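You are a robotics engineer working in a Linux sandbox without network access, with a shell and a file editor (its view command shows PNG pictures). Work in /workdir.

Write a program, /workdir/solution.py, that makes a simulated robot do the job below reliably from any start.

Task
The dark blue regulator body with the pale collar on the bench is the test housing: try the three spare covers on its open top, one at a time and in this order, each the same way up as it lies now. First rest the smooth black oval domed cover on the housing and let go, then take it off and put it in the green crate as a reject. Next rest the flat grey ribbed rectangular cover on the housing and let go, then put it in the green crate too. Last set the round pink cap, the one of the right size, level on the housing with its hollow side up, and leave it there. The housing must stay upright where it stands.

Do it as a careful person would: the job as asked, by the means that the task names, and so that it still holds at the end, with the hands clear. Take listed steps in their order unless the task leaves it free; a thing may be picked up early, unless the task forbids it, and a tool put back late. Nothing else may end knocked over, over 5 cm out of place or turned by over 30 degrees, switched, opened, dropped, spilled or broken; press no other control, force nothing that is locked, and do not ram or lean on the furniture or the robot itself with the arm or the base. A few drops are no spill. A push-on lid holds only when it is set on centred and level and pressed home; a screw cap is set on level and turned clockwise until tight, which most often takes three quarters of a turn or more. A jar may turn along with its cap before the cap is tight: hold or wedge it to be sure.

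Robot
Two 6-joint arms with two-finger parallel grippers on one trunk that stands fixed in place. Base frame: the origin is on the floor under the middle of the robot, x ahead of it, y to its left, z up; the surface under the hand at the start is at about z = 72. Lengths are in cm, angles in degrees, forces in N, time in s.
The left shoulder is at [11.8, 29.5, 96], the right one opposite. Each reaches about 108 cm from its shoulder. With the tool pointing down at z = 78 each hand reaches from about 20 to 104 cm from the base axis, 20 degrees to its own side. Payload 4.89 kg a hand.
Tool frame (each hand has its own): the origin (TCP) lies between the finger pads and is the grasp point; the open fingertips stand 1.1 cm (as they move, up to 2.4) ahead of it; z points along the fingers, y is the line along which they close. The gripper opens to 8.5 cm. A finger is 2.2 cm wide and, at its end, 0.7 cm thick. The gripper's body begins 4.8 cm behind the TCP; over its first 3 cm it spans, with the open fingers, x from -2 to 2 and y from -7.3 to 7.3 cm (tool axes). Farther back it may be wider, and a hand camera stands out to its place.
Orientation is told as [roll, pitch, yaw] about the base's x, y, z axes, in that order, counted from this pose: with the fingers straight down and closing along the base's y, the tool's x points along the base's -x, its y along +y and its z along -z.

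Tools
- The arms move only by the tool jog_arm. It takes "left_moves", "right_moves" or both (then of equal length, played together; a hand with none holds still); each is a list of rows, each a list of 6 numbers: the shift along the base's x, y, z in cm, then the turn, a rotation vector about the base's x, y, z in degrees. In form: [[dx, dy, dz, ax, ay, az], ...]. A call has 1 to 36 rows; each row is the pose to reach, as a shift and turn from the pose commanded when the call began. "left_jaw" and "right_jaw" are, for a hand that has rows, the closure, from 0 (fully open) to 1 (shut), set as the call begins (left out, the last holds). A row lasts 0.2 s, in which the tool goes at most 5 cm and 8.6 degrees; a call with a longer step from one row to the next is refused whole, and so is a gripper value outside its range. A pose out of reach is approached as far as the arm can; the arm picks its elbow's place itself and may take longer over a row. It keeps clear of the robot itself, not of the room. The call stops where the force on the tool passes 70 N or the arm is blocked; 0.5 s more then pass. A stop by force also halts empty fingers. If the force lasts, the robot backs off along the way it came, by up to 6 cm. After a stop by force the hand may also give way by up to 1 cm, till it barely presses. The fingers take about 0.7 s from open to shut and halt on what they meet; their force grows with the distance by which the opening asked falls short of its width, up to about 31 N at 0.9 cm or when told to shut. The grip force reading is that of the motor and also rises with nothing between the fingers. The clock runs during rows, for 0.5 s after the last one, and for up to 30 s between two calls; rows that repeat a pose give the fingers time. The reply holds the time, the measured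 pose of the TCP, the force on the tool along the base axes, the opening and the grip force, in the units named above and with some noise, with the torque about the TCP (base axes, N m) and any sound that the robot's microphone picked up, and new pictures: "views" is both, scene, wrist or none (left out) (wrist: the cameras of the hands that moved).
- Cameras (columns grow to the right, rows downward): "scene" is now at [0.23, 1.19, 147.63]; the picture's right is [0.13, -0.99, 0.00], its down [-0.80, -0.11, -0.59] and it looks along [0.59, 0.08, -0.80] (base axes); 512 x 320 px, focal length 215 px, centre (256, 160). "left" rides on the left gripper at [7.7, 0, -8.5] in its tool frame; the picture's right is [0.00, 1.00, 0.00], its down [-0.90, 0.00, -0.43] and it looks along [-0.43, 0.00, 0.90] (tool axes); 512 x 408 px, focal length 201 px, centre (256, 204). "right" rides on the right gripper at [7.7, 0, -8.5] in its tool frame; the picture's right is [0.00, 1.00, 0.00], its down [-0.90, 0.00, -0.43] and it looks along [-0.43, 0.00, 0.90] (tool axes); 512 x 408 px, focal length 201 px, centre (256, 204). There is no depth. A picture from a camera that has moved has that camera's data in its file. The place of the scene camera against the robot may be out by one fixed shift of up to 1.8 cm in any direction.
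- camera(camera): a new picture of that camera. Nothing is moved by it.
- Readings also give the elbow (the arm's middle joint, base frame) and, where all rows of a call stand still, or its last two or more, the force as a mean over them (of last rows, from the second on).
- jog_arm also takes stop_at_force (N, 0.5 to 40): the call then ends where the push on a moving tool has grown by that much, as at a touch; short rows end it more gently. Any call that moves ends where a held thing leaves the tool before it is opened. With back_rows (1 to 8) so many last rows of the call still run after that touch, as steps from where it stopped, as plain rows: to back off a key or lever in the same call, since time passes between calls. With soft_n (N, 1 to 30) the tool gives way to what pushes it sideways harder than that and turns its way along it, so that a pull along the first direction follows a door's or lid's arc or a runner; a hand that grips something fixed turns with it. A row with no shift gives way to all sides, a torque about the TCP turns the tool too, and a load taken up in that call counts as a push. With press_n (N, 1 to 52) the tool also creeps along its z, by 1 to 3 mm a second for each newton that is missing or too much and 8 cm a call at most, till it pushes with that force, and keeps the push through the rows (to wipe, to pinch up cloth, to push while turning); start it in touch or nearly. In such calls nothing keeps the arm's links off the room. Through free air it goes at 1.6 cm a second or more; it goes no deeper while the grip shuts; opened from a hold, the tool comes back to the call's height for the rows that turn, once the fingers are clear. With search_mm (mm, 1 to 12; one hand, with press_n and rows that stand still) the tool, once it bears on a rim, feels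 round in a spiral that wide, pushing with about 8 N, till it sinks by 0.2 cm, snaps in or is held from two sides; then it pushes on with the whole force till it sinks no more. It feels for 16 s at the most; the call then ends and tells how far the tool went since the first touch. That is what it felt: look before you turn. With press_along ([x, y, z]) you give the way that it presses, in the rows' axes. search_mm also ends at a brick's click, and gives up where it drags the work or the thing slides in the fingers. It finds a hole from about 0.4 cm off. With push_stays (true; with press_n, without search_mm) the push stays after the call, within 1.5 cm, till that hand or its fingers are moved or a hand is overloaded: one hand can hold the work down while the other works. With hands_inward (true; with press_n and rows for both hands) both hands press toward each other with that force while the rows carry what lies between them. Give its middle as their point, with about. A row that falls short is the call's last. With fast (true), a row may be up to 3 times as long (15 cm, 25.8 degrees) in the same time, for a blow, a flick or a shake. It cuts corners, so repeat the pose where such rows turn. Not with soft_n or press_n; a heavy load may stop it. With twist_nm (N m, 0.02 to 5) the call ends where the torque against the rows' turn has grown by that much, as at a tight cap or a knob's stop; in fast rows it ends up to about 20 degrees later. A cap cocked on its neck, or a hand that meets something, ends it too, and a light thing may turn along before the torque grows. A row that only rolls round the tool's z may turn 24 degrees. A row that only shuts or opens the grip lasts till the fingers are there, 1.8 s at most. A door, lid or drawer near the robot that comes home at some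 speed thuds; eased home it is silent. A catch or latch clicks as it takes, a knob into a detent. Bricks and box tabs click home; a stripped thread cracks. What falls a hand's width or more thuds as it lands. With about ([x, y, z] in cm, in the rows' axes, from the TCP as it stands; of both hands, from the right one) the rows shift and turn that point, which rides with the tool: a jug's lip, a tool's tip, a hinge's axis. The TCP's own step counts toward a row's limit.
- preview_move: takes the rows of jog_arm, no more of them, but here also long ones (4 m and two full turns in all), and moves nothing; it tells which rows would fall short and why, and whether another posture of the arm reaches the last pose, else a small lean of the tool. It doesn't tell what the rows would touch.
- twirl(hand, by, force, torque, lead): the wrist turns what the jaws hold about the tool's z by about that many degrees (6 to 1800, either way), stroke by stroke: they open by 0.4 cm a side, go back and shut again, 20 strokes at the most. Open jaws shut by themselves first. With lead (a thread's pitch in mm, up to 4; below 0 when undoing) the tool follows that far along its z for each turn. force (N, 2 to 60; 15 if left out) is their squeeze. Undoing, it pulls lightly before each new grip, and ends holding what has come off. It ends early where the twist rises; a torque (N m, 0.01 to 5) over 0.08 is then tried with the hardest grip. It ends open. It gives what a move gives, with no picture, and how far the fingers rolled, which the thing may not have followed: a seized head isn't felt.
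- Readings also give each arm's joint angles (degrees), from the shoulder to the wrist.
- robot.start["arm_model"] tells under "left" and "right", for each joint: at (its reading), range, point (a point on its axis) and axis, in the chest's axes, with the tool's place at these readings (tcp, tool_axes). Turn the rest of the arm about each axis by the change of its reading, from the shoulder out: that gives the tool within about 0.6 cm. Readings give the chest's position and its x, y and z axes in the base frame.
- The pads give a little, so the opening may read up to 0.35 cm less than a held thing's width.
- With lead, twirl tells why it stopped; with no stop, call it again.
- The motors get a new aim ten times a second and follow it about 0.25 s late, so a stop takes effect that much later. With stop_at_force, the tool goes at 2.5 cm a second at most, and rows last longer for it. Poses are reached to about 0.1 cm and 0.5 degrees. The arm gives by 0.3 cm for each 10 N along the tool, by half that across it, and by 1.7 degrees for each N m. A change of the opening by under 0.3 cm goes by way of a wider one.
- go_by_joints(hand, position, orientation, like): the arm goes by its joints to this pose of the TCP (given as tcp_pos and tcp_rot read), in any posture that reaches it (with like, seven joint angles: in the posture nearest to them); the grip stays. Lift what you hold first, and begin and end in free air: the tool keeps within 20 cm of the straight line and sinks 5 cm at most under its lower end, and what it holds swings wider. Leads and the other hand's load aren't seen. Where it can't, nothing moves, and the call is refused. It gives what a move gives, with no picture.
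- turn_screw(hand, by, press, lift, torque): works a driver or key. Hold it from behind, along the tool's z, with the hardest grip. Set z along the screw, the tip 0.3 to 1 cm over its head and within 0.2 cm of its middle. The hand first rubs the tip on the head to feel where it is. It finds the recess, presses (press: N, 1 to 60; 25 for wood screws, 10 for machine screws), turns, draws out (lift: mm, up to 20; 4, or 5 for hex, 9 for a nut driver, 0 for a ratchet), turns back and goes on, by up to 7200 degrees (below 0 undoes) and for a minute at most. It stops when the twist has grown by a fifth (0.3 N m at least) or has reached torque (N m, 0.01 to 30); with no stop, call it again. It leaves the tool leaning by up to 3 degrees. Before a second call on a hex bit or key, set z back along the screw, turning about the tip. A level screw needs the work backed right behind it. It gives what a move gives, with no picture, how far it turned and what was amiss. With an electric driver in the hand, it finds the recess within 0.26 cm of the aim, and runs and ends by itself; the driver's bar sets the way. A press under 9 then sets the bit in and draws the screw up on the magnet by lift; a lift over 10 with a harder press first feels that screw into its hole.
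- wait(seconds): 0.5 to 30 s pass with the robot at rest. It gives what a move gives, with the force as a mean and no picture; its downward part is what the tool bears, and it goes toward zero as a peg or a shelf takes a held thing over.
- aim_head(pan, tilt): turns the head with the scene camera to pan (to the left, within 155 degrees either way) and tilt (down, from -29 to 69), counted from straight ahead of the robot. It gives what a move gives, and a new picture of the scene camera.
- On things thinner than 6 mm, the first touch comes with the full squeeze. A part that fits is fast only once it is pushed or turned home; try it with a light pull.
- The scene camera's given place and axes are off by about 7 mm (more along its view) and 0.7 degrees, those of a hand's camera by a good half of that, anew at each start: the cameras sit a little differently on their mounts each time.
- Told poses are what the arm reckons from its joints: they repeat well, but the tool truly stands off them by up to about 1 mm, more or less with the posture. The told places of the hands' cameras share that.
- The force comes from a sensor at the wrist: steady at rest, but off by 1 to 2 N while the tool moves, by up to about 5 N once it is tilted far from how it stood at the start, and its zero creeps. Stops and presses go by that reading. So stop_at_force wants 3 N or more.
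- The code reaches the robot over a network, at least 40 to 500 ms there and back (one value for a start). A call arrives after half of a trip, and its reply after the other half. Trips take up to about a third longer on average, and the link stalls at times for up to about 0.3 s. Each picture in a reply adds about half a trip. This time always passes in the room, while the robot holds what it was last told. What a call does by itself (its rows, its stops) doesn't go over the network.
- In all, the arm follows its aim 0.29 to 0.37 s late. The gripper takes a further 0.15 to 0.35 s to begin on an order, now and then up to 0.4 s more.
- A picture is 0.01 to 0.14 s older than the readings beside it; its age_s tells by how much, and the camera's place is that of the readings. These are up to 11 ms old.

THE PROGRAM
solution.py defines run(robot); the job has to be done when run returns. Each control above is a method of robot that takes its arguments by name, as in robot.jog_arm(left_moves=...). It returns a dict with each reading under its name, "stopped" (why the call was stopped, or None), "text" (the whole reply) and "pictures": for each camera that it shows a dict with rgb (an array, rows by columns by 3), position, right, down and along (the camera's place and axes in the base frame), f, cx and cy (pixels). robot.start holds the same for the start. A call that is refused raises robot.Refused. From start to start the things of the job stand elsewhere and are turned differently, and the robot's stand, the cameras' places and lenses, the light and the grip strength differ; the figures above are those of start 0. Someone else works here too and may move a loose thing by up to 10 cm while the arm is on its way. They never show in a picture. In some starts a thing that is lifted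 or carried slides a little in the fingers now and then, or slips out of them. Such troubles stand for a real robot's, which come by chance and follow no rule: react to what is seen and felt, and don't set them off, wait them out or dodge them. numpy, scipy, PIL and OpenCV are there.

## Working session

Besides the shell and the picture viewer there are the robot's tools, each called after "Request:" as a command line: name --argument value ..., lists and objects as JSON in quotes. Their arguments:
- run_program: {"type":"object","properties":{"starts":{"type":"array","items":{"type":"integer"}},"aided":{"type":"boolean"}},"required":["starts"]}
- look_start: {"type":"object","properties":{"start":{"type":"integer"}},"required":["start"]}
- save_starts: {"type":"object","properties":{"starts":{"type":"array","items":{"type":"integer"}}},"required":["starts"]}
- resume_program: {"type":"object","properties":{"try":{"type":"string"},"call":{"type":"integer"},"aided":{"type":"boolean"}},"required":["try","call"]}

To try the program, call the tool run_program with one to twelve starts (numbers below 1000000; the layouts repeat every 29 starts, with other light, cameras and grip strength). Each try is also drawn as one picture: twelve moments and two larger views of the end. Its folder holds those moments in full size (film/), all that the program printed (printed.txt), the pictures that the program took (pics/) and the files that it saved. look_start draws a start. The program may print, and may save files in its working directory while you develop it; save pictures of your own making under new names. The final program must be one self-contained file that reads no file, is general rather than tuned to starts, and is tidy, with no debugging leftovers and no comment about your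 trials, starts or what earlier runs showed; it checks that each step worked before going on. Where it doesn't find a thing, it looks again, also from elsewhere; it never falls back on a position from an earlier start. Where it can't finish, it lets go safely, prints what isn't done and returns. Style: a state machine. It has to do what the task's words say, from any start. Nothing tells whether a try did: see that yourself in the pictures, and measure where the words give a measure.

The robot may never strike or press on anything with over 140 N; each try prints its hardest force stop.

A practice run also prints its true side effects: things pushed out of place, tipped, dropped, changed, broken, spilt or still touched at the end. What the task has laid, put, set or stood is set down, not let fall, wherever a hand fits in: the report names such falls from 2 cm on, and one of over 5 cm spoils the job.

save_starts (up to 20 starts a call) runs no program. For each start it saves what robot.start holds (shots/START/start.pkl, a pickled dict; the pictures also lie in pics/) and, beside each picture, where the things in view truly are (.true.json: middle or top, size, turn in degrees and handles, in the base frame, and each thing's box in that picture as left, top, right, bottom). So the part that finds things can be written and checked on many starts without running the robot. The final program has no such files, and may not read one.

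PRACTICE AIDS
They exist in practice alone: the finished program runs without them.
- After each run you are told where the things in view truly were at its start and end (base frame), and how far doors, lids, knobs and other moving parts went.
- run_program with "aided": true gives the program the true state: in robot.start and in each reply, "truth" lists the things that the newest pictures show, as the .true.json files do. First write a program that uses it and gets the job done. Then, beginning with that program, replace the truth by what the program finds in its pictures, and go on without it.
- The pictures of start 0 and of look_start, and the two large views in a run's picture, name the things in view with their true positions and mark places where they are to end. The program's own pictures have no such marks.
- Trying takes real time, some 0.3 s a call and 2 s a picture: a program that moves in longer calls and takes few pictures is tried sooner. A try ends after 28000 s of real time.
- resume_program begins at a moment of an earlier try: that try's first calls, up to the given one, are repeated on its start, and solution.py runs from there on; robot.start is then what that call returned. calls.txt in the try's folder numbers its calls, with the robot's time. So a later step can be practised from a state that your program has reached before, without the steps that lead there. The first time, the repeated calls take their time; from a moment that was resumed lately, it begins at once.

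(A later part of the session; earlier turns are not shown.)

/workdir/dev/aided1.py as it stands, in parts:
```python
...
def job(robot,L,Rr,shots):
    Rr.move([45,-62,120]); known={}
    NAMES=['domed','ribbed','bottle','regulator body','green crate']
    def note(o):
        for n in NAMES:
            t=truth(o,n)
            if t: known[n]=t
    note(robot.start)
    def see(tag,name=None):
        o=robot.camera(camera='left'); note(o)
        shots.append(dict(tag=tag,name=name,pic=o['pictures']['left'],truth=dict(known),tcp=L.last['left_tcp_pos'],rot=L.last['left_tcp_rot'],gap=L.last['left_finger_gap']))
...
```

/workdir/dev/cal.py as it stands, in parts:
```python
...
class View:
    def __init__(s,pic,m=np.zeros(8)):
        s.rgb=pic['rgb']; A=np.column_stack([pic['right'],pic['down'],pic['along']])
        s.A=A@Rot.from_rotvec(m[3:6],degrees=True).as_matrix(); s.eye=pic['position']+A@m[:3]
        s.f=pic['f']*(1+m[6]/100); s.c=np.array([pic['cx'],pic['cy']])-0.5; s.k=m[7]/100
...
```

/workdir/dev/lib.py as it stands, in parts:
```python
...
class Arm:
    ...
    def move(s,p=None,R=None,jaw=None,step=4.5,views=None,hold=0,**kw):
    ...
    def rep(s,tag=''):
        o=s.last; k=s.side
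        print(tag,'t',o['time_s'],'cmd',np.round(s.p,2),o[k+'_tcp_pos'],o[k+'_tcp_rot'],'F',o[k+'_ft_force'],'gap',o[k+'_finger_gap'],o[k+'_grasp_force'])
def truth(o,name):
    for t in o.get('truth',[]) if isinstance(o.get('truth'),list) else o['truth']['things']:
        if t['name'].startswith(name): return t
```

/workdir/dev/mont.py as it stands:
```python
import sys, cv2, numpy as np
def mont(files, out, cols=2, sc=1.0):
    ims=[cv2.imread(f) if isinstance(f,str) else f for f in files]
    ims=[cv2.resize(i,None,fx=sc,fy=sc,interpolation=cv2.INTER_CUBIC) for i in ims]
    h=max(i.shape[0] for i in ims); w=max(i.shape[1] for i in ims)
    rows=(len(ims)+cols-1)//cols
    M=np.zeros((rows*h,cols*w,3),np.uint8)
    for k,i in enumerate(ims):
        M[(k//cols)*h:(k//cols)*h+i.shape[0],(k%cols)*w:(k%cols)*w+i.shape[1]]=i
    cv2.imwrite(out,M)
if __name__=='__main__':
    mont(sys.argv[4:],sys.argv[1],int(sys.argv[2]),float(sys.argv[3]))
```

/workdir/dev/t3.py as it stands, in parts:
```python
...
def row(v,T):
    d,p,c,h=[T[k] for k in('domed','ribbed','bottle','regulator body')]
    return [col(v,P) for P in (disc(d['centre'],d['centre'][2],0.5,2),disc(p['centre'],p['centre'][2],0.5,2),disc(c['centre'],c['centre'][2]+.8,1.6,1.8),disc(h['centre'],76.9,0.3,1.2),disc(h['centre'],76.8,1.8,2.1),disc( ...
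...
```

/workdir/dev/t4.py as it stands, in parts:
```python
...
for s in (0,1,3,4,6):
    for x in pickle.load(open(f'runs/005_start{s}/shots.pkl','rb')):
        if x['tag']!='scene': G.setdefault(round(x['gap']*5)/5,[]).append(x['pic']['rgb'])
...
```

View /workdir/dev/a.png

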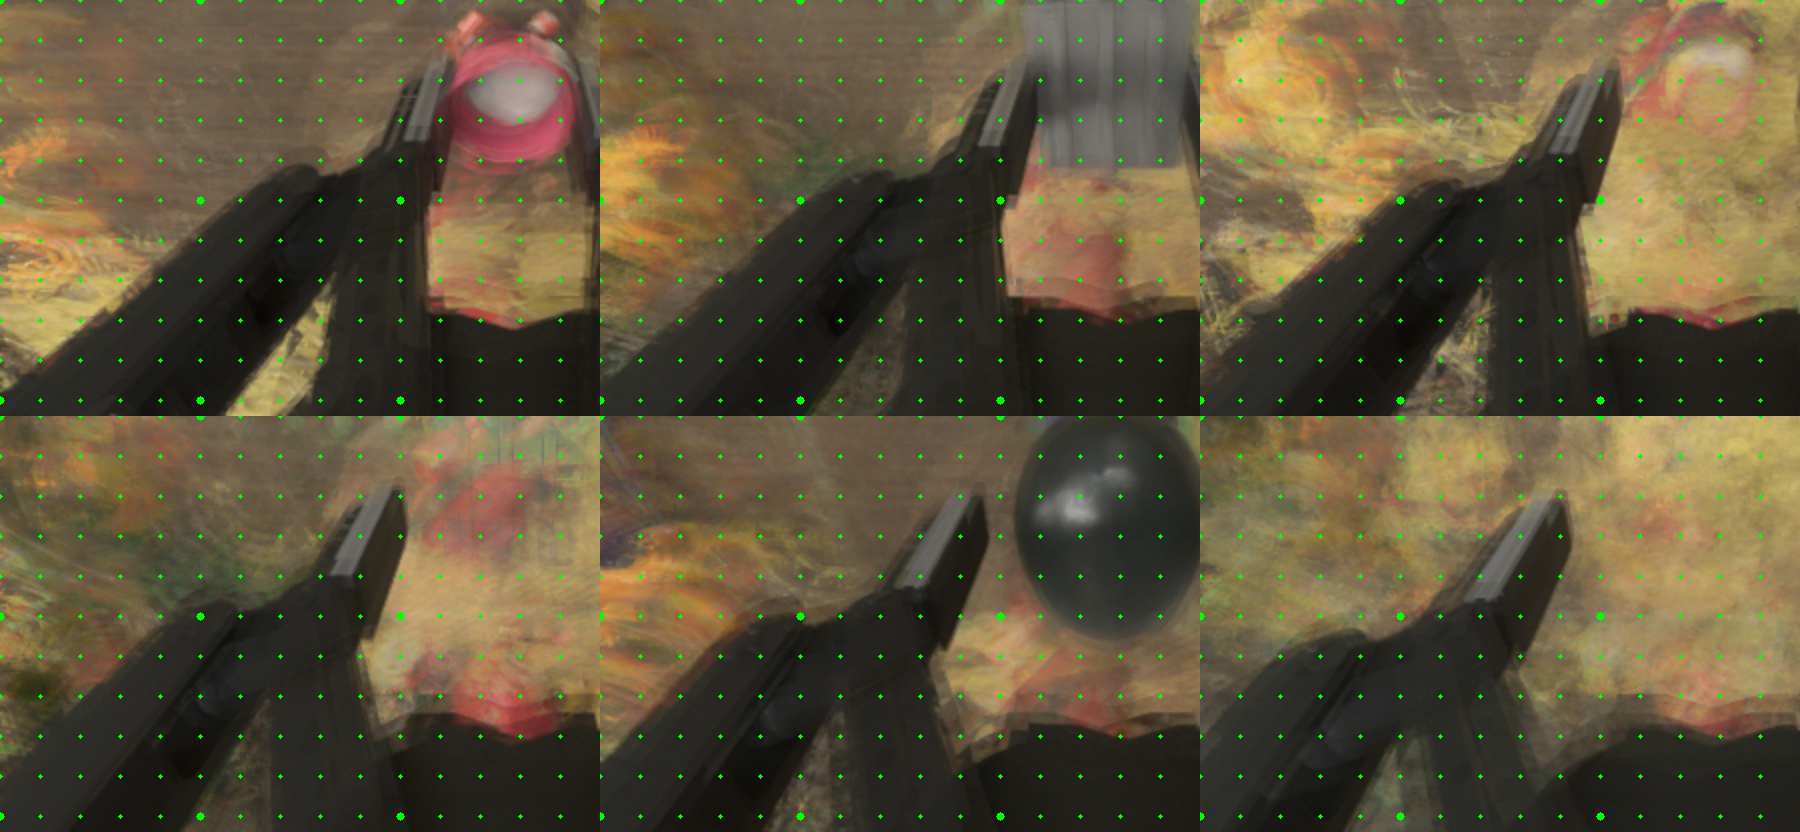

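```bash
cd /workdir; mkdir -p src; cat > src/a_geometry.py <<'E'
"""Try the three spare covers on the test housing; crate the two rejects and leave the cap on.

The left hand does the work and its camera does the measuring. Lengths are in cm, angles in
degrees and forces in N, in the base frame unless said otherwise.
"""
import itertools
from dataclasses import dataclass
from enum import Enum, auto

import cv2
import numpy as np
from scipy.optimize import least_squares
from scipy.spatial.transform import Rotation

# ------------------------------------------------------------------------------------ geometry

X, Y, UP = np.eye(3)
FINGERS_DOWN = np.diag([-1.0, 1.0, -1.0])


def turn(vector):
    """The matrix of a rotation vector."""
    return Rotation.from_rotvec(vector, degrees=True).as_matrix()


def turn_between(old, new):
    """The rotation vector that takes one set of axes to another."""
    return Rotation.from_matrix(new @ old.T).as_rotvec(degrees=True)


def tool_axes(yaw=0.0, lean=0.0):
    """Fingers down, leant about the line along which they close, then turned about the vertical."""
    return turn(yaw * UP) @ turn(lean * Y) @ FINGERS_DOWN


def heading(vector):
    return np.degrees(np.arctan2(vector[1], vector[0]))


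def wrap(angle, period=360.0):
    return (angle + period / 2) % period - period / 2


def at_height(point, z):
    return np.array([point[0], point[1], z], float)


def apart(a, b):
    """The level distance between two points."""
    return float(np.hypot(a[0] - b[0], a[1] - b[1]))


def box(xs, ys, zs):
    return np.array(list(itertools.product(xs, ys, zs)), float)


def ring(radius, z, radius_y=None):
    a = np.linspace(0, 2 * np.pi, 48, endpoint=False)
    return np.column_stack([radius * np.cos(a), (radius_y or radius) * np.sin(a), np.full(48, z)])


def level_grid(centre, half, cell):
    """Points of a level square; columns run along x, rows along y."""
    steps = np.arange(-round(half / cell), round(half / cell) + 1) * cell
    x, y = np.meshgrid(steps, steps)
    return np.stack([x, y, np.zeros_like(x)], -1) + centre


@dataclass
class Pose:
    """A place and axes; for a thing seen, also how well the pictures bear it out (0 to 1)."""
    at: np.ndarray
    axes: np.ndarray
    trust: float = 0.0

    def to_base(self, points):
        return points @ self.axes.T + self.at

    def to_own(self, points):
        return (points - self.at) @ self.axes

    def carrying(self, inner):
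        """The pose in the base frame of something whose pose is given in this one."""
        return Pose(self.to_base(inner.at), self.axes @ inner.axes, inner.trust)

    def seen_from(self, frame):
        return Pose(frame.to_own(self.at), frame.axes.T @ self.axes, self.trust)

    def nudged(self, change):
        return Pose(self.at + change[:3], turn(change[3:]) @ self.axes)

    @property
    def tilt(self):
        return float(np.degrees(np.arccos(np.clip(self.axes[2, 2], -1, 1))))


# ------------------------------------------------------------------------------------- gripper

FULL_GAP = 8.5


def fingertip(gap):
    """How far the fingertips stand ahead of the TCP: they swing forward on links as they close."""
    return np.sqrt(5.75 ** 2 - (gap / 2 - 0.55) ** 2) - 3.3


def gripper_solids(gap):
    """Convex pieces (corner points, tool frame) that make up the hand: pads, links, palm, camera."""
    inner, tip = gap / 2, fingertip(gap)
    pad = np.vstack([box((-1.1, 1.1), (inner, inner + 0.8), (tip,)),
                     box((-1.1, 1.1), (inner, inner + 1.4), (tip - 3.9,))])
    links = np.vstack([box((-1.9, 1.9), (inner + 0.3, inner + 1.5), (tip - 3.9,)),
                       box((-1.4, 1.4), (inner + 3.1,), (tip - 4.5,)),
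                       box((-1.9, 1.9), (0.9, 7.3), (-8.0,))])
    palm = np.vstack([ring(3.75, -6.5, 4.3), ring(4.5, -20.0)])
    camera = box((4.0, 10.8), (-2.6, 2.6), (-14.0, -7.2))
    return [pad, pad * (1, -1, 1), links, links * (1, -1, 1), palm, camera]


# -------------------------------------------------------------------------------------- things

@dataclass(eq=False)
class Shape:
    """A thing as convex parts about its middle, topmost first: (points, colour class)."""
    name: str
    parts: list
    round: bool

    @property
    def points(self):
        return np.vstack([points for points, _ in self.parts])

    @property
    def half_height(self):
        return -self.points[:, 2].min()

    def foot(self, pose):
        return pose.to_base(self.points)[:, 2].min()

    def top(self, pose):
        return pose.to_base(self.points)[:, 2].max()


DOME = Shape("black domed cover", [(np.vstack(
    [ring(4.0 * np.cos(a), 2.8 * np.sin(a) - 1.4, 2.8 * np.cos(a))
     for a in np.linspace(0, 1.5, 12)]), "black")], False)
PLATE = Shape("grey ribbed cover", [(box((-3.2, 3.2), (-2.4, 2.4), (-0.25, 0.15)), "grey")], False)
CAP = Shape("pink cap", [(np.vstack([ring(1.9, 0.8), ring(1.8, -0.8)]), "pink")], True)
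HOUSING = Shape("housing", [(ring(1.52, 2.25), "blue"),
                            (np.vstack([ring(2.15, 2.1), ring(2.4, 1.7), ring(2.4, 1.0)]), "pale"),
                            (ring(3.1, -2.25), "blue")], True)
CRATE = Shape("green crate", [(box((-20, 20), (-15, 15), (-8.5, 8.5)), "green")], False)
E
cat > src/b_vision.py <<'E'


# ------------------------------------------------------------------------------------ pictures

def ramp(value, none, full):
    return np.clip((value - none) / (full - none), 0, 1)


# How much a pixel looks like each colour, from its red and blue tints and its brightness.
COLOURS = {
    "black": lambda r, b, light: ramp(np.hypot(r + 0.07, b + 0.01), 0.15, 0.08) * ramp(light, 150, 110),
    "grey": lambda r, b, light: (ramp(np.hypot(r, b), 0.13, 0.06)
                                 * ramp(light, 30, 55) * ramp(light, 250, 225)),
    "pink": lambda r, b, light: ramp(r, 0.15, 0.3) * ramp(b - 0.15 * r, -0.08, -0.01),
    "blue": lambda r, b, light: ramp(b, 0.08, 0.2) * ramp(r, 0.03, -0.07),
    "pale": lambda r, b, light: ramp(np.hypot(r, b), 0.3, 0.16) * ramp(light, 90, 140),
    "green": lambda r, b, light: ramp(r, -0.12, -0.22) * ramp(b, -0.05, -0.14),
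}


def sample(image, pixels):
    """The image's values at pixel positions (column, row); zero outside."""
    pixels = np.asarray(pixels, np.float32)
    grid = pixels[None] if pixels.ndim == 2 else pixels
    values = cv2.remap(image, grid[..., 0], grid[..., 1], cv2.INTER_LINEAR)
    return values[0] if pixels.ndim == 2 else values


def tints(rgb):
    logs = np.log(rgb + 8)
    return logs[..., 0] - logs[..., 1], logs[..., 2] - logs[..., 1], rgb[..., 1]


def colour_gains(pictures):
    """Gains that take out a camera's colour cast, from the bright, nearly colourless things it sees."""
    rgb = np.vstack([cv2.blur(p["rgb"], (3, 3))[::2, ::2].reshape(-1, 3) for p in pictures]).astype(np.float32)
    red, blue, _ = tints(rgb[(rgb[:, 1] > np.percentile(rgb[:, 1], 65)) & (rgb.max(1) < 245)])
    cast = np.array([0.05, -0.07])
    for reach in (0.14, 0.11, 0.08, 0.06, 0.05, 0.05):
        near = np.hypot(red - cast[0], blue - cast[1]) < reach
        if near.sum() > 50:
            cast = np.array([np.median(red[near]), np.percentile(blue[near], 70)])
    return np.exp([-cast[0], 0, -cast[1]])


class View:
    """A picture with its camera, corrected for the mount's error and the colour cast."""

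    def __init__(self, picture, mount=np.zeros(6), gains=np.ones(3)):
        told = np.column_stack([picture["right"], picture["down"], picture["along"]])
        self.eye = Pose(np.asarray(picture["position"], float), told).carrying(Pose(mount[:3], turn(mount[3:])))
        self.focal = picture["f"]
        self.centre = np.array([picture["cx"], picture["cy"]]) - 0.5
        self.rgb = cv2.GaussianBlur((picture["rgb"] * gains).astype(np.float32), (0, 0), 0.6)
        self.colours = {}
        self.clear = np.zeros(self.rgb.shape[:2], np.float32)
        self.clear[2:-2, 2:-2] = 1
        if "tool" in picture:
            for solid in gripper_solids(picture["gap"])[:-1]:
                self.hide(picture["tool"].to_base(np.maximum(solid, (-np.inf, -np.inf, -8.0))))

    def pixels(self, points):
        own = self.eye.to_own(points)
        return self.centre + self.focal * own[..., :2] / np.maximum(own[..., 2:], 0.1)

    def rays(self, pixels):
        own = np.column_stack([(pixels - self.centre) / self.focal, np.ones(len(pixels))])
        return own @ self.eye.axes.T / np.linalg.norm(own, axis=1, keepdims=True)

    def colour(self, name):
        if name not in self.colours:
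            self.colours[name] = COLOURS[name](*tints(self.rgb)).astype(np.float32)
        return self.colours[name]

    def paint(self, image, points, value, margin=0):
        """Fill the outline of a convex solid."""
        hull = cv2.convexHull(np.round(self.pixels(points)).astype(np.int32))
        cv2.fillConvexPoly(image, hull, value)
        if margin:
            cv2.polylines(image, [hull], True, value, 2 * margin)
        return image

    def hide(self, points):
        """Leave out what a convex solid covers."""
        self.paint(self.clear, points, 0, 2)

    def texture(self, grid, coarse=5.0):
        """The fine pattern of light and dark at a grid's points, and where it can be seen."""
        pixels = self.pixels(grid)
        logs = np.log(sample(self.rgb.mean(2), pixels) + 15)
        fine = cv2.GaussianBlur(logs, (0, 0), 0.8) - cv2.GaussianBlur(logs, (0, 0), coarse)
        return np.clip(128 + 250 * fine, 0, 255).astype(np.uint8), (sample(self.clear, pixels) > 0.99).astype(np.uint8)


# --------------------------------------------------------------------------------- calibration

def common_marks(views, grid):
    """For each pair of views, the pixels at which both show the same marks on a level surface."""
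    flat = [view.texture(grid) for view in views]
    marks = []
    for i, j in itertools.combinations(range(len(views)), 2):
        (first, first_seen), (second, second_seen) = flat[i], flat[j]
        both = cv2.erode(first_seen & second_seen, np.ones((25, 25)))
        here = cv2.goodFeaturesToTrack(first, 250, 0.005, 9, mask=both, blockSize=7)
        if here is None:
            continue
        there, found, _ = cv2.calcOpticalFlowPyrLK(first, second, here, None, winSize=(17, 17), maxLevel=3)
        alike = [k for k in np.flatnonzero(found) if cv2.matchTemplate(
            cv2.getRectSubPix(first, (17, 17), here[k, 0].tolist()),
            cv2.getRectSubPix(second, (17, 17), there[k, 0].tolist()), cv2.TM_CCOEFF_NORMED)[0, 0] > 0.9]
        if alike:
            cell = grid[0, 1, 0] - grid[0, 0, 0]
            places = [grid[0, 0] + cell * np.pad(spots[alike, 0], ((0, 0), (0, 1))) for spots in (here, there)]
            marks.append((i, j, views[i].pixels(places[0]), views[j].pixels(places[1])))
    return marks


def calibrate(pictures, middle):
    """The hand camera's mount error (shift and turn in its own axes) and the bench's height.

    With the right mount, the rays from any two pictures to the same mark meet.
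    """
    told = [View(picture) for picture in pictures]

    def crossings(mount, marks):
        eyes = [view.eye.carrying(Pose(mount[:3], turn(mount[3:]))) for view in told]
        misses, heights = [], []
        for i, j, here, there in marks:
            a = told[i].rays(here) @ told[i].eye.axes @ eyes[i].axes.T
            b = told[j].rays(there) @ told[j].eye.axes @ eyes[j].axes.T
            across, base = np.cross(a, b), eyes[j].at - eyes[i].at
            size = np.linalg.norm(across, axis=1)
            misses.append(across @ base / size)
            heights.append(eyes[i].at[2] + a[:, 2] * (np.cross(base, b) * across).sum(1) / size ** 2)
        return np.concatenate(misses), np.concatenate(heights)

    mount, bench = np.zeros(6), middle[2]
    for _ in range(2):
        marks = common_marks([View(p, mount) for p in pictures], level_grid(at_height(middle, bench), 36, 0.15))
        if sum(len(mark[2]) for mark in marks) < 150:
            return None
        mount = least_squares(lambda m: np.append(crossings(m, marks)[0], 0.03 * m), mount,
                              loss="soft_l1", f_scale=0.03).x
        bench = np.percentile(crossings(mount, marks)[1], 15)
    return mount, bench


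# ------------------------------------------------------------------------------ finding things

def outlines(view, shape, pose):
    """For each part: points along its visible outline, their pixels and the outward directions there."""
    clear = view.clear.copy()
    for points, colour in shape.parts:
        pixels = view.pixels(pose.to_base(points))
        order = cv2.convexHull(pixels.astype(np.float32), returnPoints=False)[:, 0]
        loop = points[np.append(order, order[0])]
        run = np.append(0, np.cumsum(np.linalg.norm(np.diff(loop, axis=0), axis=1)))
        stops = (np.arange(90) + 0.5) / 90 * run[-1]
        own, ahead = (np.column_stack([np.interp(s, run, axis) for axis in loop.T]) for s in (stops, stops + 0.01))
        spots = view.pixels(pose.to_base(own))
        along = view.pixels(pose.to_base(ahead)) - spots
        outward = along[:, ::-1] * (1, -1) / (np.linalg.norm(along, axis=1, keepdims=True) + 1e-9)
        shown = (sample(clear, spots + outward) > 0.99) & (sample(clear, spots - outward) > 0.99)
        if shown.any():
            yield colour, own[shown], spots[shown], outward[shown]
        view.paint(clear, pose.to_base(points), 0)


def edges(view, colour, spots, outward, reach):
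    """How far out from each spot the colour ends, in pixels, and how plainly (0 to 1)."""
    offsets = np.arange(-reach - 3, reach + 3.01, 0.25)
    lines = spots[:, None] + offsets[:, None] * outward[:, None]
    rgb, match, clear = (sample(image, lines) for image in (view.rgb, view.colour(colour), view.clear))
    match = cv2.blur(match, (7, 1))
    step = np.linalg.norm(rgb[:, 15:-9] - rgb[:, 9:-15], axis=2) * (clear[:, 12:-12] > 0.99)
    ending = match[:, 4:-20] * (1 - 0.75 * match[:, 20:-4])
    peak = step >= cv2.dilate(step, np.ones((1, 5)))
    peak[:, [0, -1]] = False
    plain = peak * ending * step / (step + 12)
    offsets = offsets[12:-12]
    best = np.argmax(plain * np.exp(-0.5 * (offsets / reach) ** 2), axis=1)
    return offsets[best], plain[np.arange(len(best)), best]


def fit(views, shape, guess, height_play=0.5, tilt_play=0.1, reach=8):
    """Pull the shape's outline onto its edges in the views; the plays tell how far the guess may be off."""
    play = np.array([10, 10, height_play, tilt_play, tilt_play, 0.01 if shape.round and guess.tilt < 20 else 60])
    change, probes = np.zeros(6), np.diag([0.01] * 3 + [0.1] * 3)
    for span in (reach, reach, reach / 2 + 1, 3, 2, 2):
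        pose, slopes, misses, weights = guess.nudged(change), [], [], []
        probed = [guess.nudged(change + probe) for probe in probes]
        for view in views:
            for colour, own, spots, outward in outlines(view, shape, pose):
                miss, plain = edges(view, colour, spots, outward, span)
                slopes.append(np.column_stack([((view.pixels(p.to_base(own)) - spots) * outward).sum(1)
                                               for p in probed]) / np.diag(probes))
                misses.append(miss)
                weights.append(plain)
        if sum(map(len, misses)) < 15:
            return Pose(guess.at, guess.axes)
        slopes, misses, weights = map(np.concatenate, (slopes, misses, weights))
        step = np.zeros(6)
        for scale in np.geomspace(span, max(span / 5, 0.5), 5):
            weighted = slopes.T * weights / (1 + ((misses - slopes @ step) / scale) ** 2) ** 2
            step = np.linalg.solve(weighted @ slopes + np.diag(play ** -2.0), weighted @ misses - change / play ** 2)
        change += step
    pose = guess.nudged(change)
    outlined = np.mean((weights > 0.12) & (abs(misses - slopes @ step) < 1.2))
    pose.trust = float(outlined * filled(views, shape, pose))
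    return pose


def filled(views, shape, pose):
    """How much of the shape's visible area has its colours."""
    matching = area = 0.0
    for view in views:
        clear = view.clear.copy()
        for points, colour in shape.parts:
            inside = view.paint(np.zeros_like(clear), pose.to_base(points), 1) * clear
            match = view.colour(colour)
            if shape is CAP:
                match = np.maximum.reduce([match, view.colour("pale"), view.colour("grey")])
            matching += (match * inside).sum()
            area += inside.sum()
            clear -= inside
    return matching / max(area, 1)


def candidates(view, shape, centre, half, count=3):
    """Where in a level square the view has a patch with the shape's colour and outline."""
    radius = np.linalg.norm(shape.points[:, :2], axis=1).max()
    cell = max(radius / 15, 0.2)
    rise = shape.half_height * UP if shape in (HOUSING, CRATE) else 0
    grid = level_grid(centre + rise, half + radius, cell)
    pixels = view.pixels(grid)
    seen = sample(view.clear, pixels)
    size = round(radius / cell) + 5

    def stencil(points, yaw):
        hull = cv2.convexHull(np.round((points @ turn(yaw * UP).T)[:, :2] / cell + size).astype(np.int32))
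        return cv2.fillConvexPoly(np.zeros((2 * size + 1,) * 2, np.float32), hull, 1)

    def share(colour, area):
        match = sample(view.colour(colour), pixels) * seen
        total, shown = (cv2.filter2D(image, -1, area, borderType=cv2.BORDER_CONSTANT) for image in (match, seen))
        return total / np.maximum(shown, 0.7 * area.sum())

    points, colour = shape.parts[0]
    yaws, scores = [0] if shape.round else range(0, 180, 15), []
    for yaw in yaws:
        inside = stencil(points, yaw)
        if shape is HOUSING:
            scores.append(np.sqrt(abs(share(colour, inside) * share("pale", stencil(shape.parts[1][0], yaw) - inside))))
        else:
            scores.append(share(colour, inside) - share(colour, cv2.dilate(inside, np.ones((7, 7))) - inside))
    score, found = np.max(scores, axis=0), []
    for _ in range(count):
        row, column = np.unravel_index(np.argmax(score), score.shape)
        if score[row, column] < 0.15:
            break
        yaw = yaws[np.argmax([each[row, column] for each in scores])]
        found.append(Pose(grid[row, column] - rise, turn(yaw * UP)))
        cv2.circle(score, (int(column), int(row)), int(radius / cell), 0, -1)
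    return found
E
cat > dev/common.py <<'E'
import pickle,glob,sys,time,warnings
exec(''.join(open(f).read() for f in sorted(glob.glob('/workdir/src/*.py'))))
sys.path.insert(0,'/workdir/dev')
from mont import mont
np.set_printoptions(precision=2,suppress=True,linewidth=200)
SH={'domed':DOME,'ribbed':PLATE,'bottle':CAP,'regulator body':HOUSING,'green crate':CRATE}
def rot_of(rpy): return Rotation.from_euler('xyz',rpy,degrees=True).as_matrix()@FINGERS_DOWN
def load(d):
    S=pickle.load(open(d+'/shots.pkl','rb'))
    for x in S:
        if 'tcp' in x: x['pic']['tool']=Pose(np.array(x['tcp']),rot_of(x['rot'])); x['pic']['gap']=x['gap']
    return S
def tpose(t): return Pose(np.array(t['centre'],float),turn(t['yaw']*UP))
def draw(view,shape,pose,half=55,sc=3,txt=''):
    im=np.clip(view.rgb*(0.6+0.4*view.clear[...,None])+(1-view.clear[...,None])*np.array([40,0,0]),0,255).astype(np.uint8)[:,:,::-1]
    c=view.pixels(pose.at); 
    M=np.array([[sc,0,sc*(half-c[0])],[0,sc,sc*(half-c[1])]]); im=cv2.warpAffine(im,M,(int(2*half*sc),)*2,flags=cv2.INTER_CUBIC)
    for col,own,spots,outw in outlines(view,shape,pose):
        m,pl=edges(view,col,spots,outw,2)
        for s,mm,p in zip(spots,m,pl):
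            cv2.circle(im,tuple(np.round(M@np.r_[s,1]).astype(int).tolist()),1,(0,255,0) if p>0.12 and abs(mm)<1.2 else (0,0,255),-1)
    cv2.putText(im,txt,(2,14),0,0.45,(255,255,0),1)
    return im
E
cat > dev/t5.py <<'E'
exec(open('dev/common.py').read())
E={}
for s in (0,1,3,4,5,6):
    S=load(f'runs/005_start{s}'); cal=[x['pic'] for x in S if x['tag']=='cal']
    t=time.time(); m,b=calibrate(cal,np.array([60,20,72.])); g=colour_gains(cal); 
    v=View(cal[0],m,g); pc=np.median(sample(v.rgb,v.pixels(tpose(S[0]['truth']['ribbed']).to_base(ring(1.5,0)))),0)
    print(s,m,round(b,2),g,np.array(tints(pc)),round(time.time()-t,1))
    for x in S:
        if x['tag']=='scene': continue
        v=View(x['pic'],m,g)
        for n in ([x['name']] if x['name'] else [])+(['regulator body'] if x['tag'] in('housing','above') else []):
            T=tpose(x['truth'][n])
            if n!=x['name']: v.hide(tpose(x['truth'][x['name']]).to_base(SH[x['name']].points))
            p=fit([v],SH[n],T.nudged(np.array([.3,-.3,0,0,0,5])),1.0 if n==x['name'] or x['tag']=='housing' else 0.01)
            if x['truth'][n]['tilt']<2: E.setdefault((n,x['tag']),[]).append(np.r_[(p.at-T.at)@x['pic']['tool'].axes*(-1,1,-1),wrap(heading(p.axes[:,0])-heading(T.axes[:,0]),180),p.trust])
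for k in sorted(E):
    e=np.array(E[k]); print(str(k).ljust(32),len(e),e.mean(0),e.std(0),e[:,4].min().round(2))
E
python3 dev/t5.py
```

```text
0 [ 0.04 -0.08  0.16 -0.16 -0.23  0.19] 71.92 [0.97 1.   1.06] [  0.    -0.01 129.6 ] 1.8
1 [ 0.23 -0.22 -0.47  0.29 -0.28  0.03] 72.08 [0.96 1.   1.04] [ -0.     0.01 121.85] 1.7
3 [ 0.31 -0.18  0.44  0.57  0.01  0.05] 72.09 [0.98 1.   1.04] [ -0.01   0.01 148.71] 1.7
4 [-0.09  0.22 -0.37  0.42  0.47 -0.27] 72.06 [1.01 1.   1.04] [ -0.   -0.  164.8] 1.6
5 [ 0.   -0.1  -0.25  0.29 -0.02  0.26] 72.07 [0.95 1.   1.08] [  0.    -0.   149.14] 1.6
6 [-0.23 -0.29 -0.23 -0.43 -0.17 -0.26] 72.08 [0.95 1.   1.1 ] [  0.    -0.01 126.83] 1.7
('bottle', 'above')              5 [ 0.15  0.07 -0.18  5.    0.66] [0.15 0.08 0.16 0.   0.06] 0.53
('bottle', 'close')              5 [-0.05  0.02  0.02  5.    0.91] [0.07 0.06 0.06 0.   0.08] 0.76
('bottle', 'final')              10 [ 0.12  0.06 -0.19  5.    0.74] [0.18 0.08 0.13 0.   0.08] 0.51
('bottle', 'grip')               5 [ 0.28  0.   -0.3   5.    0.8 ] [0.06 0.08 0.04 0.   0.05] 0.73
('bottle', 'high')               5 [-0.1  -0.01  0.76  5.    0.94] [0.07 0.08 0.18 0.   0.01] 0.93
('bottle', 'housing')            5 [ 0.29  0.02 -0.33  5.    0.69] [0.06 0.07 0.05 0.   0.03] 0.64
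('bottle', 'hover')              5 [ 0.22  0.02 -0.29  5.    0.81] [0.09 0.07 0.03 0.   0.07] 0.69
('bottle', 'lift')               5 [ 0.24 -0.   -0.28  5.    0.76] [0.05 0.07 0.06 0.   0.05] 0.71
('domed', 'above')               4 [ 0.61  0.1  -0.56  4.32  0.33] [ 0.12  0.07  0.05 10.37  0.02] 0.3
('domed', 'close')               15 [ 0.38 -0.11 -0.92  1.89  0.47] [0.24 0.14 0.43 3.61 0.11] 0.31
('domed', 'crate')               4 [ 0.45 -0.   -0.05  2.61  0.51] [0.1  0.06 0.06 2.38 0.02] 0.47
('domed', 'crated')              5 [ 0.73  0.56 -0.21 16.48  0.23] [0.27 0.48 0.37 4.97 0.06] 0.13
('domed', 'grip')                10 [ 0.64 -0.04 -0.48  4.56  0.31] [0.25 0.16 0.25 6.32 0.08] 0.18
('domed', 'high')                6 [ 0.03 -0.01 -0.75  0.33  0.75] [0.09 0.07 0.11 0.79 0.04] 0.69
('domed', 'housing')             4 [ 0.89  0.12 -0.68  3.95  0.35] [0.24 0.09 0.14 6.82 0.07] 0.29
('domed', 'hover')               10 [ 0.48  0.01 -0.38  1.85  0.37] [0.31 0.2  0.39 7.34 0.09] 0.23
('domed', 'lift')                10 [ 0.71 -0.01 -0.5   6.04  0.33] [0.47 0.13 0.44 7.06 0.09] 0.2
('regulator body', 'above')      15 [ 0.03  0.03 -0.    5.    0.82] [0.08 0.07 0.   0.   0.05] 0.67
('regulator body', 'housing')    15 [-0.02  0.03 -0.    5.    0.82] [0.07 0.07 0.05 0.   0.02] 0.79
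('ribbed', 'above')              4 [-0.06  0.02  0.13 -0.29  0.83] [0.06 0.05 0.09 0.11 0.02] 0.81
('ribbed', 'close')              16 [ 0.    0.    0.02 -0.12  0.93] [0.07 0.08 0.06 0.24 0.03] 0.86
('ribbed', 'crate')              5 [ 0.21  0.01 -0.13 -0.16  0.9 ] [0.05 0.06 0.06 0.35 0.03] 0.87
('ribbed', 'crated')             5 [ 0.1  -0.04 -0.29 -0.2   0.81] [0.1  0.07 0.08 0.37 0.03] 0.79
('ribbed', 'grip')               11 [ 0.15 -0.01 -0.1  -0.24  0.85] [0.18 0.09 0.19 0.28 0.08] 0.66
('ribbed', 'high')               5 [-0.    0.03 -0.06  0.15  0.76] [0.07 0.08 0.11 0.32 0.03] 0.72
('ribbed', 'housing')            4 [ 0.21 -0.01 -0.1   0.44  0.86] [0.09 0.05 0.07 0.11 0.03] 0.83
('ribbed', 'hover')              11 [ 0.15 -0.02 -0.05 -0.3   0.85] [0.15 0.09 0.16 0.23 0.05] 0.77
('ribbed', 'lift')               11 [ 0.24 -0.02 -0.18  0.08  0.81] [0.16 0.08 0.1  0.2  0.08] 0.59
('ribbed', 'lost')               1 [ 0.22 -0.14 -0.24  0.54  0.85] [0. 0. 0. 0. 0.] 0.85
```

```bash
cd /workdir; cat > dev/t6.py <<'E'
exec(open('dev/common.py').read())
ims=[]
for s in (1,3):
    S=load(f'runs/005_start{s}'); cal=[x['pic'] for x in S if x['tag']=='cal']
    m,b=calibrate(cal,np.array([60,20,72.])); g=colour_gains(cal)
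    for n,tag in (('domed','close'),('domed','hover'),('domed','housing'),('bottle','lift'),('ribbed','lift')):
        x=[x for x in S if x['name']==n and x['tag']==tag][0]
        ims.append(draw(View(x['pic'],m,g),SH[n],tpose(x['truth'][n]),70 if n!='bottle' else 45,2.6 if n!='bottle' else 4))
mont(ims,'dev/a.png',5)
E
python3 dev/t6.py
```

```text
(no output)
```

View /workdir/dev/a.png

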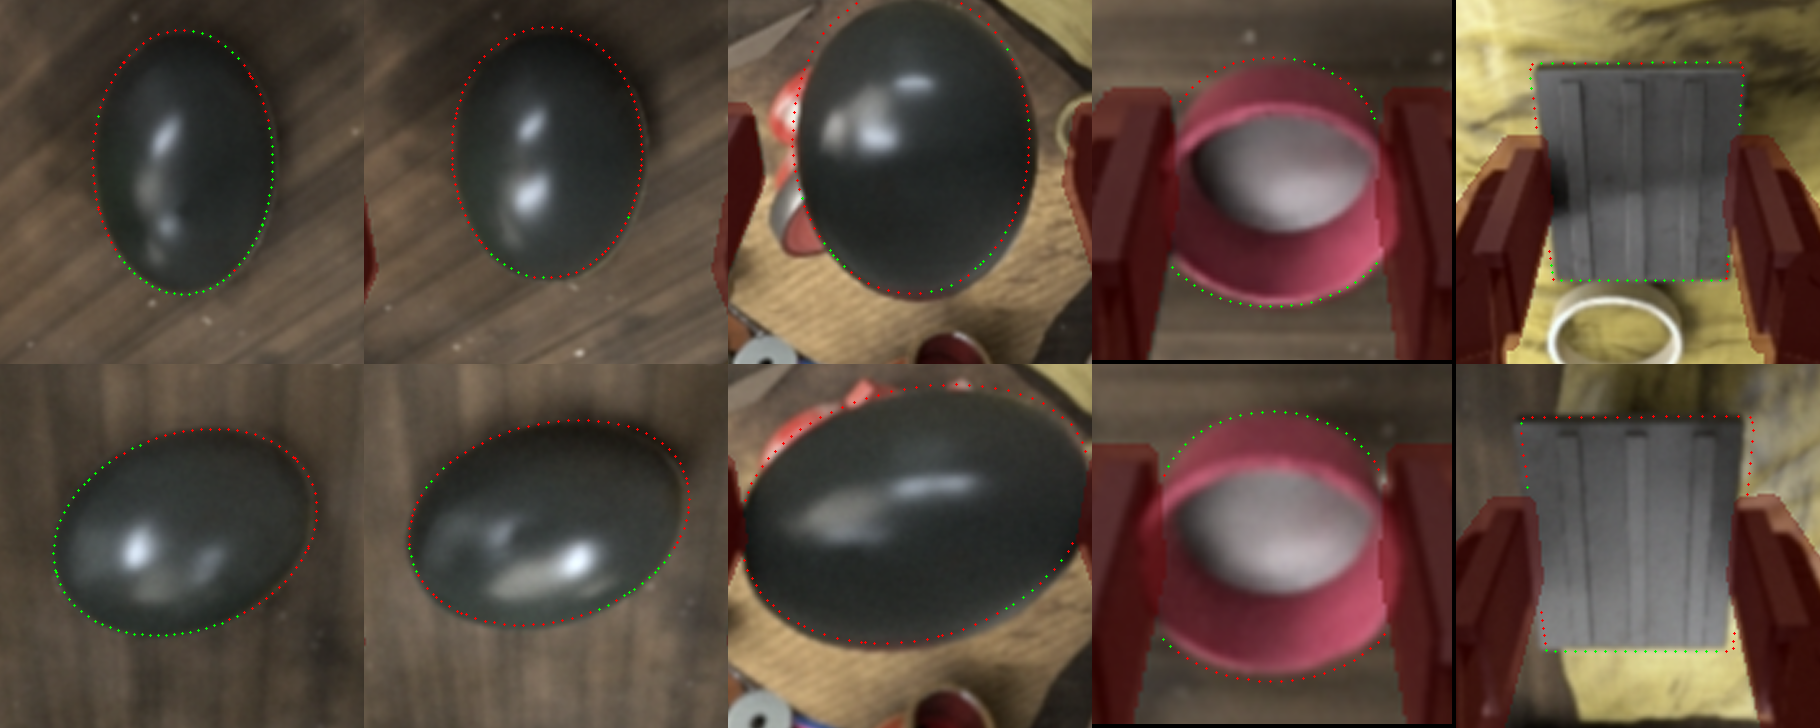

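```bash
cd /workdir; python3 - <<'E'
import re
s=open('src/b_vision.py').read()
a=s.index('def edges('); b=s.index('def fit(')
s=s[:a]+'''def edges(view, colour, spots, outward, reach):
    """How far out from each spot the colour ends, in pixels, and how plainly (0 to 1)."""
    offsets = np.arange(-reach, reach + 0.01, 0.25)
    sideways = outward[:, None, ::-1] * (1, -1)

    def profile(image, *shifts):
        return np.mean([sample(image, spots[:, None] + (offsets[:, None] + shift) * outward[:, None] + side * sideways)
                        for shift in shifts for side in (-1, 1)], axis=0)

    inner, outer = profile(view.rgb, -0.75), profile(view.rgb, 0.75)
    change = outer - inner
    step = np.linalg.norm(change, axis=2)
    level = (inner + outer) / 2 + 20
    contrast = np.linalg.norm(change / level, axis=2) + 3 * np.std(change / level, axis=2)
    match = view.colour(colour)
    ending = np.maximum(profile(match, -1.5, -2.5), profile(match, -3.5, -4.5) * (0.8 if colour == "black" else 0.3))
    ending *= 1 - 0.8 * profile(match, 1.5, 2.5)
    peak = (step >= cv2.dilate(step, np.ones((1, 5)))) & (profile(view.clear, 0) > 0.99)
    peak[:, [0, -1]] = False
    plain = peak * ending * contrast / (contrast + 0.25)
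    best = np.argmax(plain * np.exp(-0.5 * (offsets / reach) ** 2), axis=1)
    return offsets[best], plain[np.arange(len(best)), best]


'''+s[b:]
open('src/b_vision.py','w').write(s)
E
cat > dev/t7.py <<'E'
exec(open('dev/common.py').read())
D=[]
for s in (0,1,3,4,6):
    S=load(f'runs/005_start{s}'); cal=[x['pic'] for x in S if x['tag']=='cal']
    m,b=calibrate(cal,np.array([60,20,72.])); g=colour_gains(cal)
    D+=[(x['name'],View(x['pic'],m,g),tpose(x['truth'][x['name']])) for x in S if x['name'] and x['truth'][x['name']]['tilt']<1]
def dome(p): return Shape('',[(np.vstack([ring(p[0]*np.cos(a)**p[4],p[2]+(p[3]-p[2])*np.sin(a),p[1]*np.cos(a)**p[4]) for a in np.linspace(0,1.5,12)]),'black')],False)
def cap(p): return Shape('',[(np.vstack([ring(p[0],p[2]),ring(p[1],p[3])]),'pink')],True)
def plate(p): return Shape('',[(box((-p[0],p[0]),(-p[1],p[1]),(p[2],p[3])),'grey')],False)
for n,mk,p in (('domed',dome,[4,2.8,-1.2,1.4,1]),('bottle',cap,[1.9,1.8,.8,-.8]),('ribbed',plate,[3.2,2.4,-.25,.15])):
    p=np.array(p,float)
    for it in range(3):
        obs=[]
        for k,v,T in D:
            if k==n:
                for col,own,sp,o in outlines(v,mk(p),T):
                    m,pl=edges(v,col,sp,o,4); obs.append((v,T,(sp+o*m[:,None])[pl>.2],o[pl>.2]))
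        def res(q):
            pts=mk(q).points
            return np.concatenate([(v.pixels(T.to_base(pts))@o.T).max(0)-(e*o).sum(1) for v,T,e,o in obs if len(e)])
        r=least_squares(res,p,loss='soft_l1',f_scale=0.7); p=r.x
    print(n,p,np.median(abs(r.fun)))
E
python3 dev/t7.py
```

```text
domed [ 3.83  2.75 -1.35  0.69  0.27] 0.991951001367994
bottle [ 1.91  1.63  0.71 -1.  ] 0.7532199224995217
ribbed [3.2  2.4  0.06 0.18] 0.7671352927900728
```

```bash
cd /workdir; cat dev/lib.py > solution.py; cat >> solution.py <<'E'
import sys
def tip(gap): return 1.1+np.sqrt(5.75**2-(3.7-(8.5-gap)/2)**2)-4.4
def jaw(gap): return float(np.clip(1-gap/8.5,0,1))
def run(robot):
    L=Arm(robot,'left'); Rr=Arm(robot,'right'); shots=[]
    so=sys.stdout; sys.stdout=open('log.txt','w')
    try: job(robot,L,Rr,shots)
    finally: pickle.dump(shots,open('shots.pkl','wb')); sys.stdout.close(); sys.stdout=so
def job(robot,L,Rr,shots):
    PARK=[62,-50,130]
    Rr.move(PARK); known={}; print(Rr.last['right_joint angles'])
    NAMES=['domed','ribbed','bottle','regulator body','green crate','crate plastic']
    def note(o):
        for n in NAMES:
            t=truth(o,n)
            if t: known[n]=t
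    note(robot.start)
    def see(tag,name=None):
        o=robot.camera(camera='left'); note(o)
        shots.append(dict(tag=tag,name=name,pic=o['pictures']['left'],truth=dict(known),tcp=L.last['left_tcp_pos'],rot=L.last['left_tcp_rot'],gap=L.last['left_finger_gap']))
        if name: return known[name]
    def go(p,R=None,A=L,**k):
        o=A.move(p,R,**k)
        if A is Rr or (R is not None and R[2,2]>-0.5): A.rep(A.side); print('    ',o[A.side+'_joint angles'])
        if o['stopped']: raise RuntimeError('blocked'+o['stopped'])
    def touch(dz,step=0.1,A=L):
        o=A.move(A.p-[0,0,dz],step=step,stop_at_force=3); A.rep('touch'); return o
    o=robot.aim_head(pan=-10,tilt=55); note(o); shots.append(dict(tag='scene',name=None,pic=o['pictures']['scene'],truth=dict(known)))
    for p,rpy in [((55,20,100),(0,0,0)),((70,15,100),(0,0,0)),((64,20,98),(0,25,0)),((60,12,99),(0,20,-80)),((60,22,99),(0,-10,-40)),((58,18,99),(0,-10,40)),((60,26,99),(0,20,80))]:
        go(p,rot_of(rpy),hold=2); see('cal')
    C=np.array(known['crate plastic']['top']); D=rot_of([0,0,0])
    for off in ((8,8,103),(6,0,108),(3,-7,99)):
        go([C[0]+off[0],C[1]+off[1],off[2]],D,hold=2); see('cratelook')
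    H=np.array(known['regulator body']['centre'])
    for z in (96,88):
        for dy in (-2.5,2.5): go([H[0]+3,H[1]+dy,z],D,hold=2); see('stereo','regulator body')
    for name,w,op,w2,op2 in [('domed',7.8,8.5,7.9,8.5),('ribbed',4.8,6.6,6.4,8.0),('bottle',3.8,5.8,3.8,5.6)]:
        t=known[name]; c=np.array(t['centre']); z0=t['foot_top_z'][0]; h=t['foot_top_z'][1]-z0
        go([L.p[0],L.p[1],96],D)
        for dy in (-2.5,2.5): go([c[0]+3,c[1]+dy,96],D,hold=2,jaw=0.0); see('stereo',name)
        def tour(tag):
            for yaw,lean,dx,dz in ((0,0,5,7),(0,-20,0,6),(0,-45,0,5),(-60,-40,0,5),(-90,0,5,7)):
                R=rot_of([0,lean,yaw]); go(np.r_[c[:2],z0+dz]-dx*R[:,0],R,hold=2); see(tag,name)
        tour('up')
        yaw=(t['yaw']+120)%180-120 if name!='bottle' else 0
        R=rot_of([0,0,yaw]); go([c[0],c[1],z0+6],R,jaw=jaw(op)); go([c[0],c[1],z0+tip(w)+0.08],step=1); go(None,jaw=1.0); go(L.p+[0,0,22])
        M=np.array([48,0,112.]); RL=rot_of([-90,0,0]); RR=np.column_stack([[0,0,1],[1,0,0],[0,1,0]]).astype(float)
        go(M+[0,8,0],D); go(M+[0,tip(w)-0.08,0],RL)
        go(M+[0,-20,5],D,A=Rr,jaw=jaw(op2)); go(M+[0,-8,0],RR,A=Rr)
        o=robot.camera(camera='scene')
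        deep=min(h,1.6)+0.3 if name!='bottle' else 1.3
        o=Rr.move(M+[0,deep-tip(w2),0],step=0.4,stop_at_force=5); Rr.rep('in'); go(None,A=Rr,jaw=1.0); L.last=Rr.last; L.rep('left')
        o=robot.camera(camera='scene'); o=robot.camera(camera='right')
        go(None,jaw=jaw(op)); go(L.p+[0,8,0]); go([50,45,112],D)
        go([c[0],c[1],100],rot_of([0,0,0]),A=Rr); go([c[0],c[1],z0+tip(w2)+2.5],A=Rr); touch(3.5,A=Rr); go(Rr.p+[0,0,0.1],A=Rr); go(None,A=Rr,jaw=jaw(op2))
        go([c[0],c[1],110],A=Rr); go(PARK,D,A=Rr)
        go([c[0]+3,c[1],96],D,hold=2,jaw=0.0); t=see('high',name); print(t); c=np.array(t['centre'])
        tour('down')
    go([L.p[0],L.p[1],100],D)
E
cp solution.py dev/aided2.py
```

```text
(no output)
```

Request:
run_program --starts '[7,0]' --aided true

```text
start 7: the program crashed; ended at 109 s after 63 calls; force stops 0; side effects: dome was dropped, not set down; domed plastic cover was let fall 31 cm into its place; picture: runs/006_start7/film.png
truly, at the start (base frame, cm): domed plastic cover middle [44.1, 19.5, 73.4], turned 49.0 degrees; regulator body middle [81.4, 12.2, 74.6], turned -100.0 degrees; crate plastic top [35.5, -29.1, 73.2], turned -90.0 degrees; ribbed plastic cover middle [55.1, 7.0, 72.6], turned 12.0 degrees; bottle cap middle [46.4, 35.3, 72.8], turned 38.0 degrees; yellow sack end middle [66.7, -14.9, 72.2], turned -90.0 degrees; green crate middle [35.5, -29.1, 80.5], turned -90.0 degrees; broken plastic housing middle [64.9, -27.0, 73.4], turned 156.0 degrees; club hammer middle [61.7, -3.0, 73.9], turned -93.0 degrees; plastic chip middle [70.2, -23.8, 72.9], turned -87.0 degrees; cold chisel middle [73.8, -16.6, 73.1], turned -99.0 degrees; open cream sack middle [45.7, 67.5, 81.6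], turned -90.0 degrees; cap nut middle [69.6, -1.3, 72.7], turned -79.0 degrees; pipe bush middle [76.3, -8.4, 73.6], turned -77.0 degrees; black sandal middle [75.4, 52.6, 75.6], turned 68.0 degrees; zinc shard middle [76.0, -2.3, 73.0], turned -87.0 degrees
truly, at the end (base frame, cm): domed plastic cover middle [45.1, 14.4, 78.6], turned -10.0 degrees; regulator body middle [81.4, 12.2, 74.6], turned -100.0 degrees; crate plastic top [35.5, -29.1, 73.2], turned -90.0 degrees; ribbed plastic cover middle [55.1, 7.0, 72.6], turned 12.0 degrees; bottle cap middle [46.4, 35.3, 72.8], turned 38.0 degrees; plastic ring middle [67.4, 7.8, 72.8], turned -96.0 degrees; trodden yellow sack middle [63.9, 22.7, 72.2], turned -90.0 degrees; club hammer middle [61.7, -3.0, 73.9], turned -93.0 degrees; yellow sack end middle [66.7, -14.9, 72.2], turned -90.0 degrees; threaded plastic ring middle [74.0, 17.0, 74.1], turned -1.0 degrees; plastic cap middle [72.0, 22.5, 73.2], turned 146.0 degrees; green crate middle [35.5, -29.1, 80.5], turned -90.0 degrees
truly, parts that move: orange regulator knob turns from 0 (shut) to 90 (open) degrees: 0 at the start, 0 to 0 on the way, 0 at the end; red regulator knob turns from 0 (shut) to 90 (open) degrees: -0 at the start, -0 to -0 on the way, -0 at the end
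Traceback (most recent call last):
  File "solution.py", line 36, in run
    try: job(robot,L,Rr,shots)
         ~~~^^^^^^^^^^^^^^^^^^
  File "solution.py", line 84, in job
    go([c[0],c[1],100],rot_of([0,0,0]),A=Rr); go([c[0],c[1],z0+tip(w2)+2.5],A=Rr); touch(3.5,A=Rr); go(Rr.p+[0,0,0.1],A=Rr); go(None,A=Rr,jaw=jaw(op2))
                                              ~~^^^^^^^^^^^^^^^^^^^^^^^^^^^^^^^^^
  File "solution.py", line 54, in go
    if o['stopped']: raise RuntimeError('blocked'+o['stopped'])
                     ^^^^^^^^^^^^^^^^^^^^^^^^^^^^^^^^^^^^^^^^^^
RuntimeError: blockedstopped in row 3 (right hand): the held thing left the tool; the commanded pose is now the measured one

start 0: the program crashed; ended at 99 s after 63 calls; force stops 1, the hardest at 117 N; side effects: dome is still touched; picture: runs/006_start0/film.png
truly, at the start (base frame, cm): domed plastic cover middle [45.0, 19.1, 73.4], turned -154.0 degrees; regulator body middle [86.4, 22.2, 74.6], turned -100.0 degrees; crate plastic top [40.5, -19.1, 73.2], turned -90.0 degrees; ribbed plastic cover middle [61.8, 18.3, 72.6], turned -60.0 degrees; bottle cap middle [45.2, 33.7, 72.8], turned 138.0 degrees; green crate middle [40.5, -19.1, 80.5], turned -90.0 degrees; open cream sack middle [50.7, 77.5, 81.6], turned -90.0 degrees
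truly, at the end (base frame, cm): domed plastic cover middle [47.3, 5.2, 89.7], turned -165.0 degrees; regulator body middle [86.4, 22.2, 74.6], turned -100.0 degrees; crate plastic top [40.4, -19.1, 73.2], turned -90.0 degrees; ribbed plastic cover middle [61.8, 18.3, 72.6], turned -60.0 degrees; bottle cap middle [45.2, 33.7, 72.8], turned 138.0 degrees; green crate middle [40.4, -19.1, 80.5], turned -90.0 degrees; yellow sack end middle [71.7, -4.9, 72.2], turned -90.0 degrees; club hammer middle [66.7, 7.0, 73.9], turned -93.0 degrees; plastic ring middle [72.4, 17.8, 72.8], turned -96.0 degrees; broken plastic housing middle [69.9, -17.0, 73.4], turned 156.0 degrees; cold chisel middle [78.8, -6.6, 73.1], turned -99.0 degrees; trodden yellow sack middle [68.9, 32.7, 72.2], turned -90.0 degrees; small pawl middle [81.5, 14.3, 72.2], turned 57.0 degrees; threaded plastic ring middle [79.0, 27.0, 74.1], turned -1.0 degrees; gas regulator middle [86.8, -3.2, 74.7], turned -9.0 degrees; hex nut middle [84.6, 18.6, 72.3], turned -62.0 degrees
truly, parts that move: orange regulator knob turns from 0 (shut) to 90 (open) degrees: 0 at the start, 0 to 0 on the way, 0 at the end; red regulator knob turns from 0 (shut) to 90 (open) degrees: -0 at the start, -0 to -0 on the way, -0 at the end
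Traceback (most recent call last):
  File "solution.py", line 36, in run
    try: job(robot,L,Rr,shots)
         ~~~^^^^^^^^^^^^^^^^^^
  File "solution.py", line 84, in job
    go([c[0],c[1],100],rot_of([0,0,0]),A=Rr); go([c[0],c[1],z0+tip(w2)+2.5],A=Rr); touch(3.5,A=Rr); go(Rr.p+[0,0,0.1],A=Rr); go(None,A=Rr,jaw=jaw(op2))
                                              ~~^^^^^^^^^^^^^^^^^^^^^^^^^^^^^^^^^
  File "solution.py", line 54, in go
    if o['stopped']: raise RuntimeError('blocked'+o['stopped'])
                     ^^^^^^^^^^^^^^^^^^^^^^^^^^^^^^^^^^^^^^^^^^
RuntimeError: blockedstopped in row 6 (right hand): the force on the tool passed its limit at 117 N (the readings are from after the stop); the commanded pose is now the measured one
```

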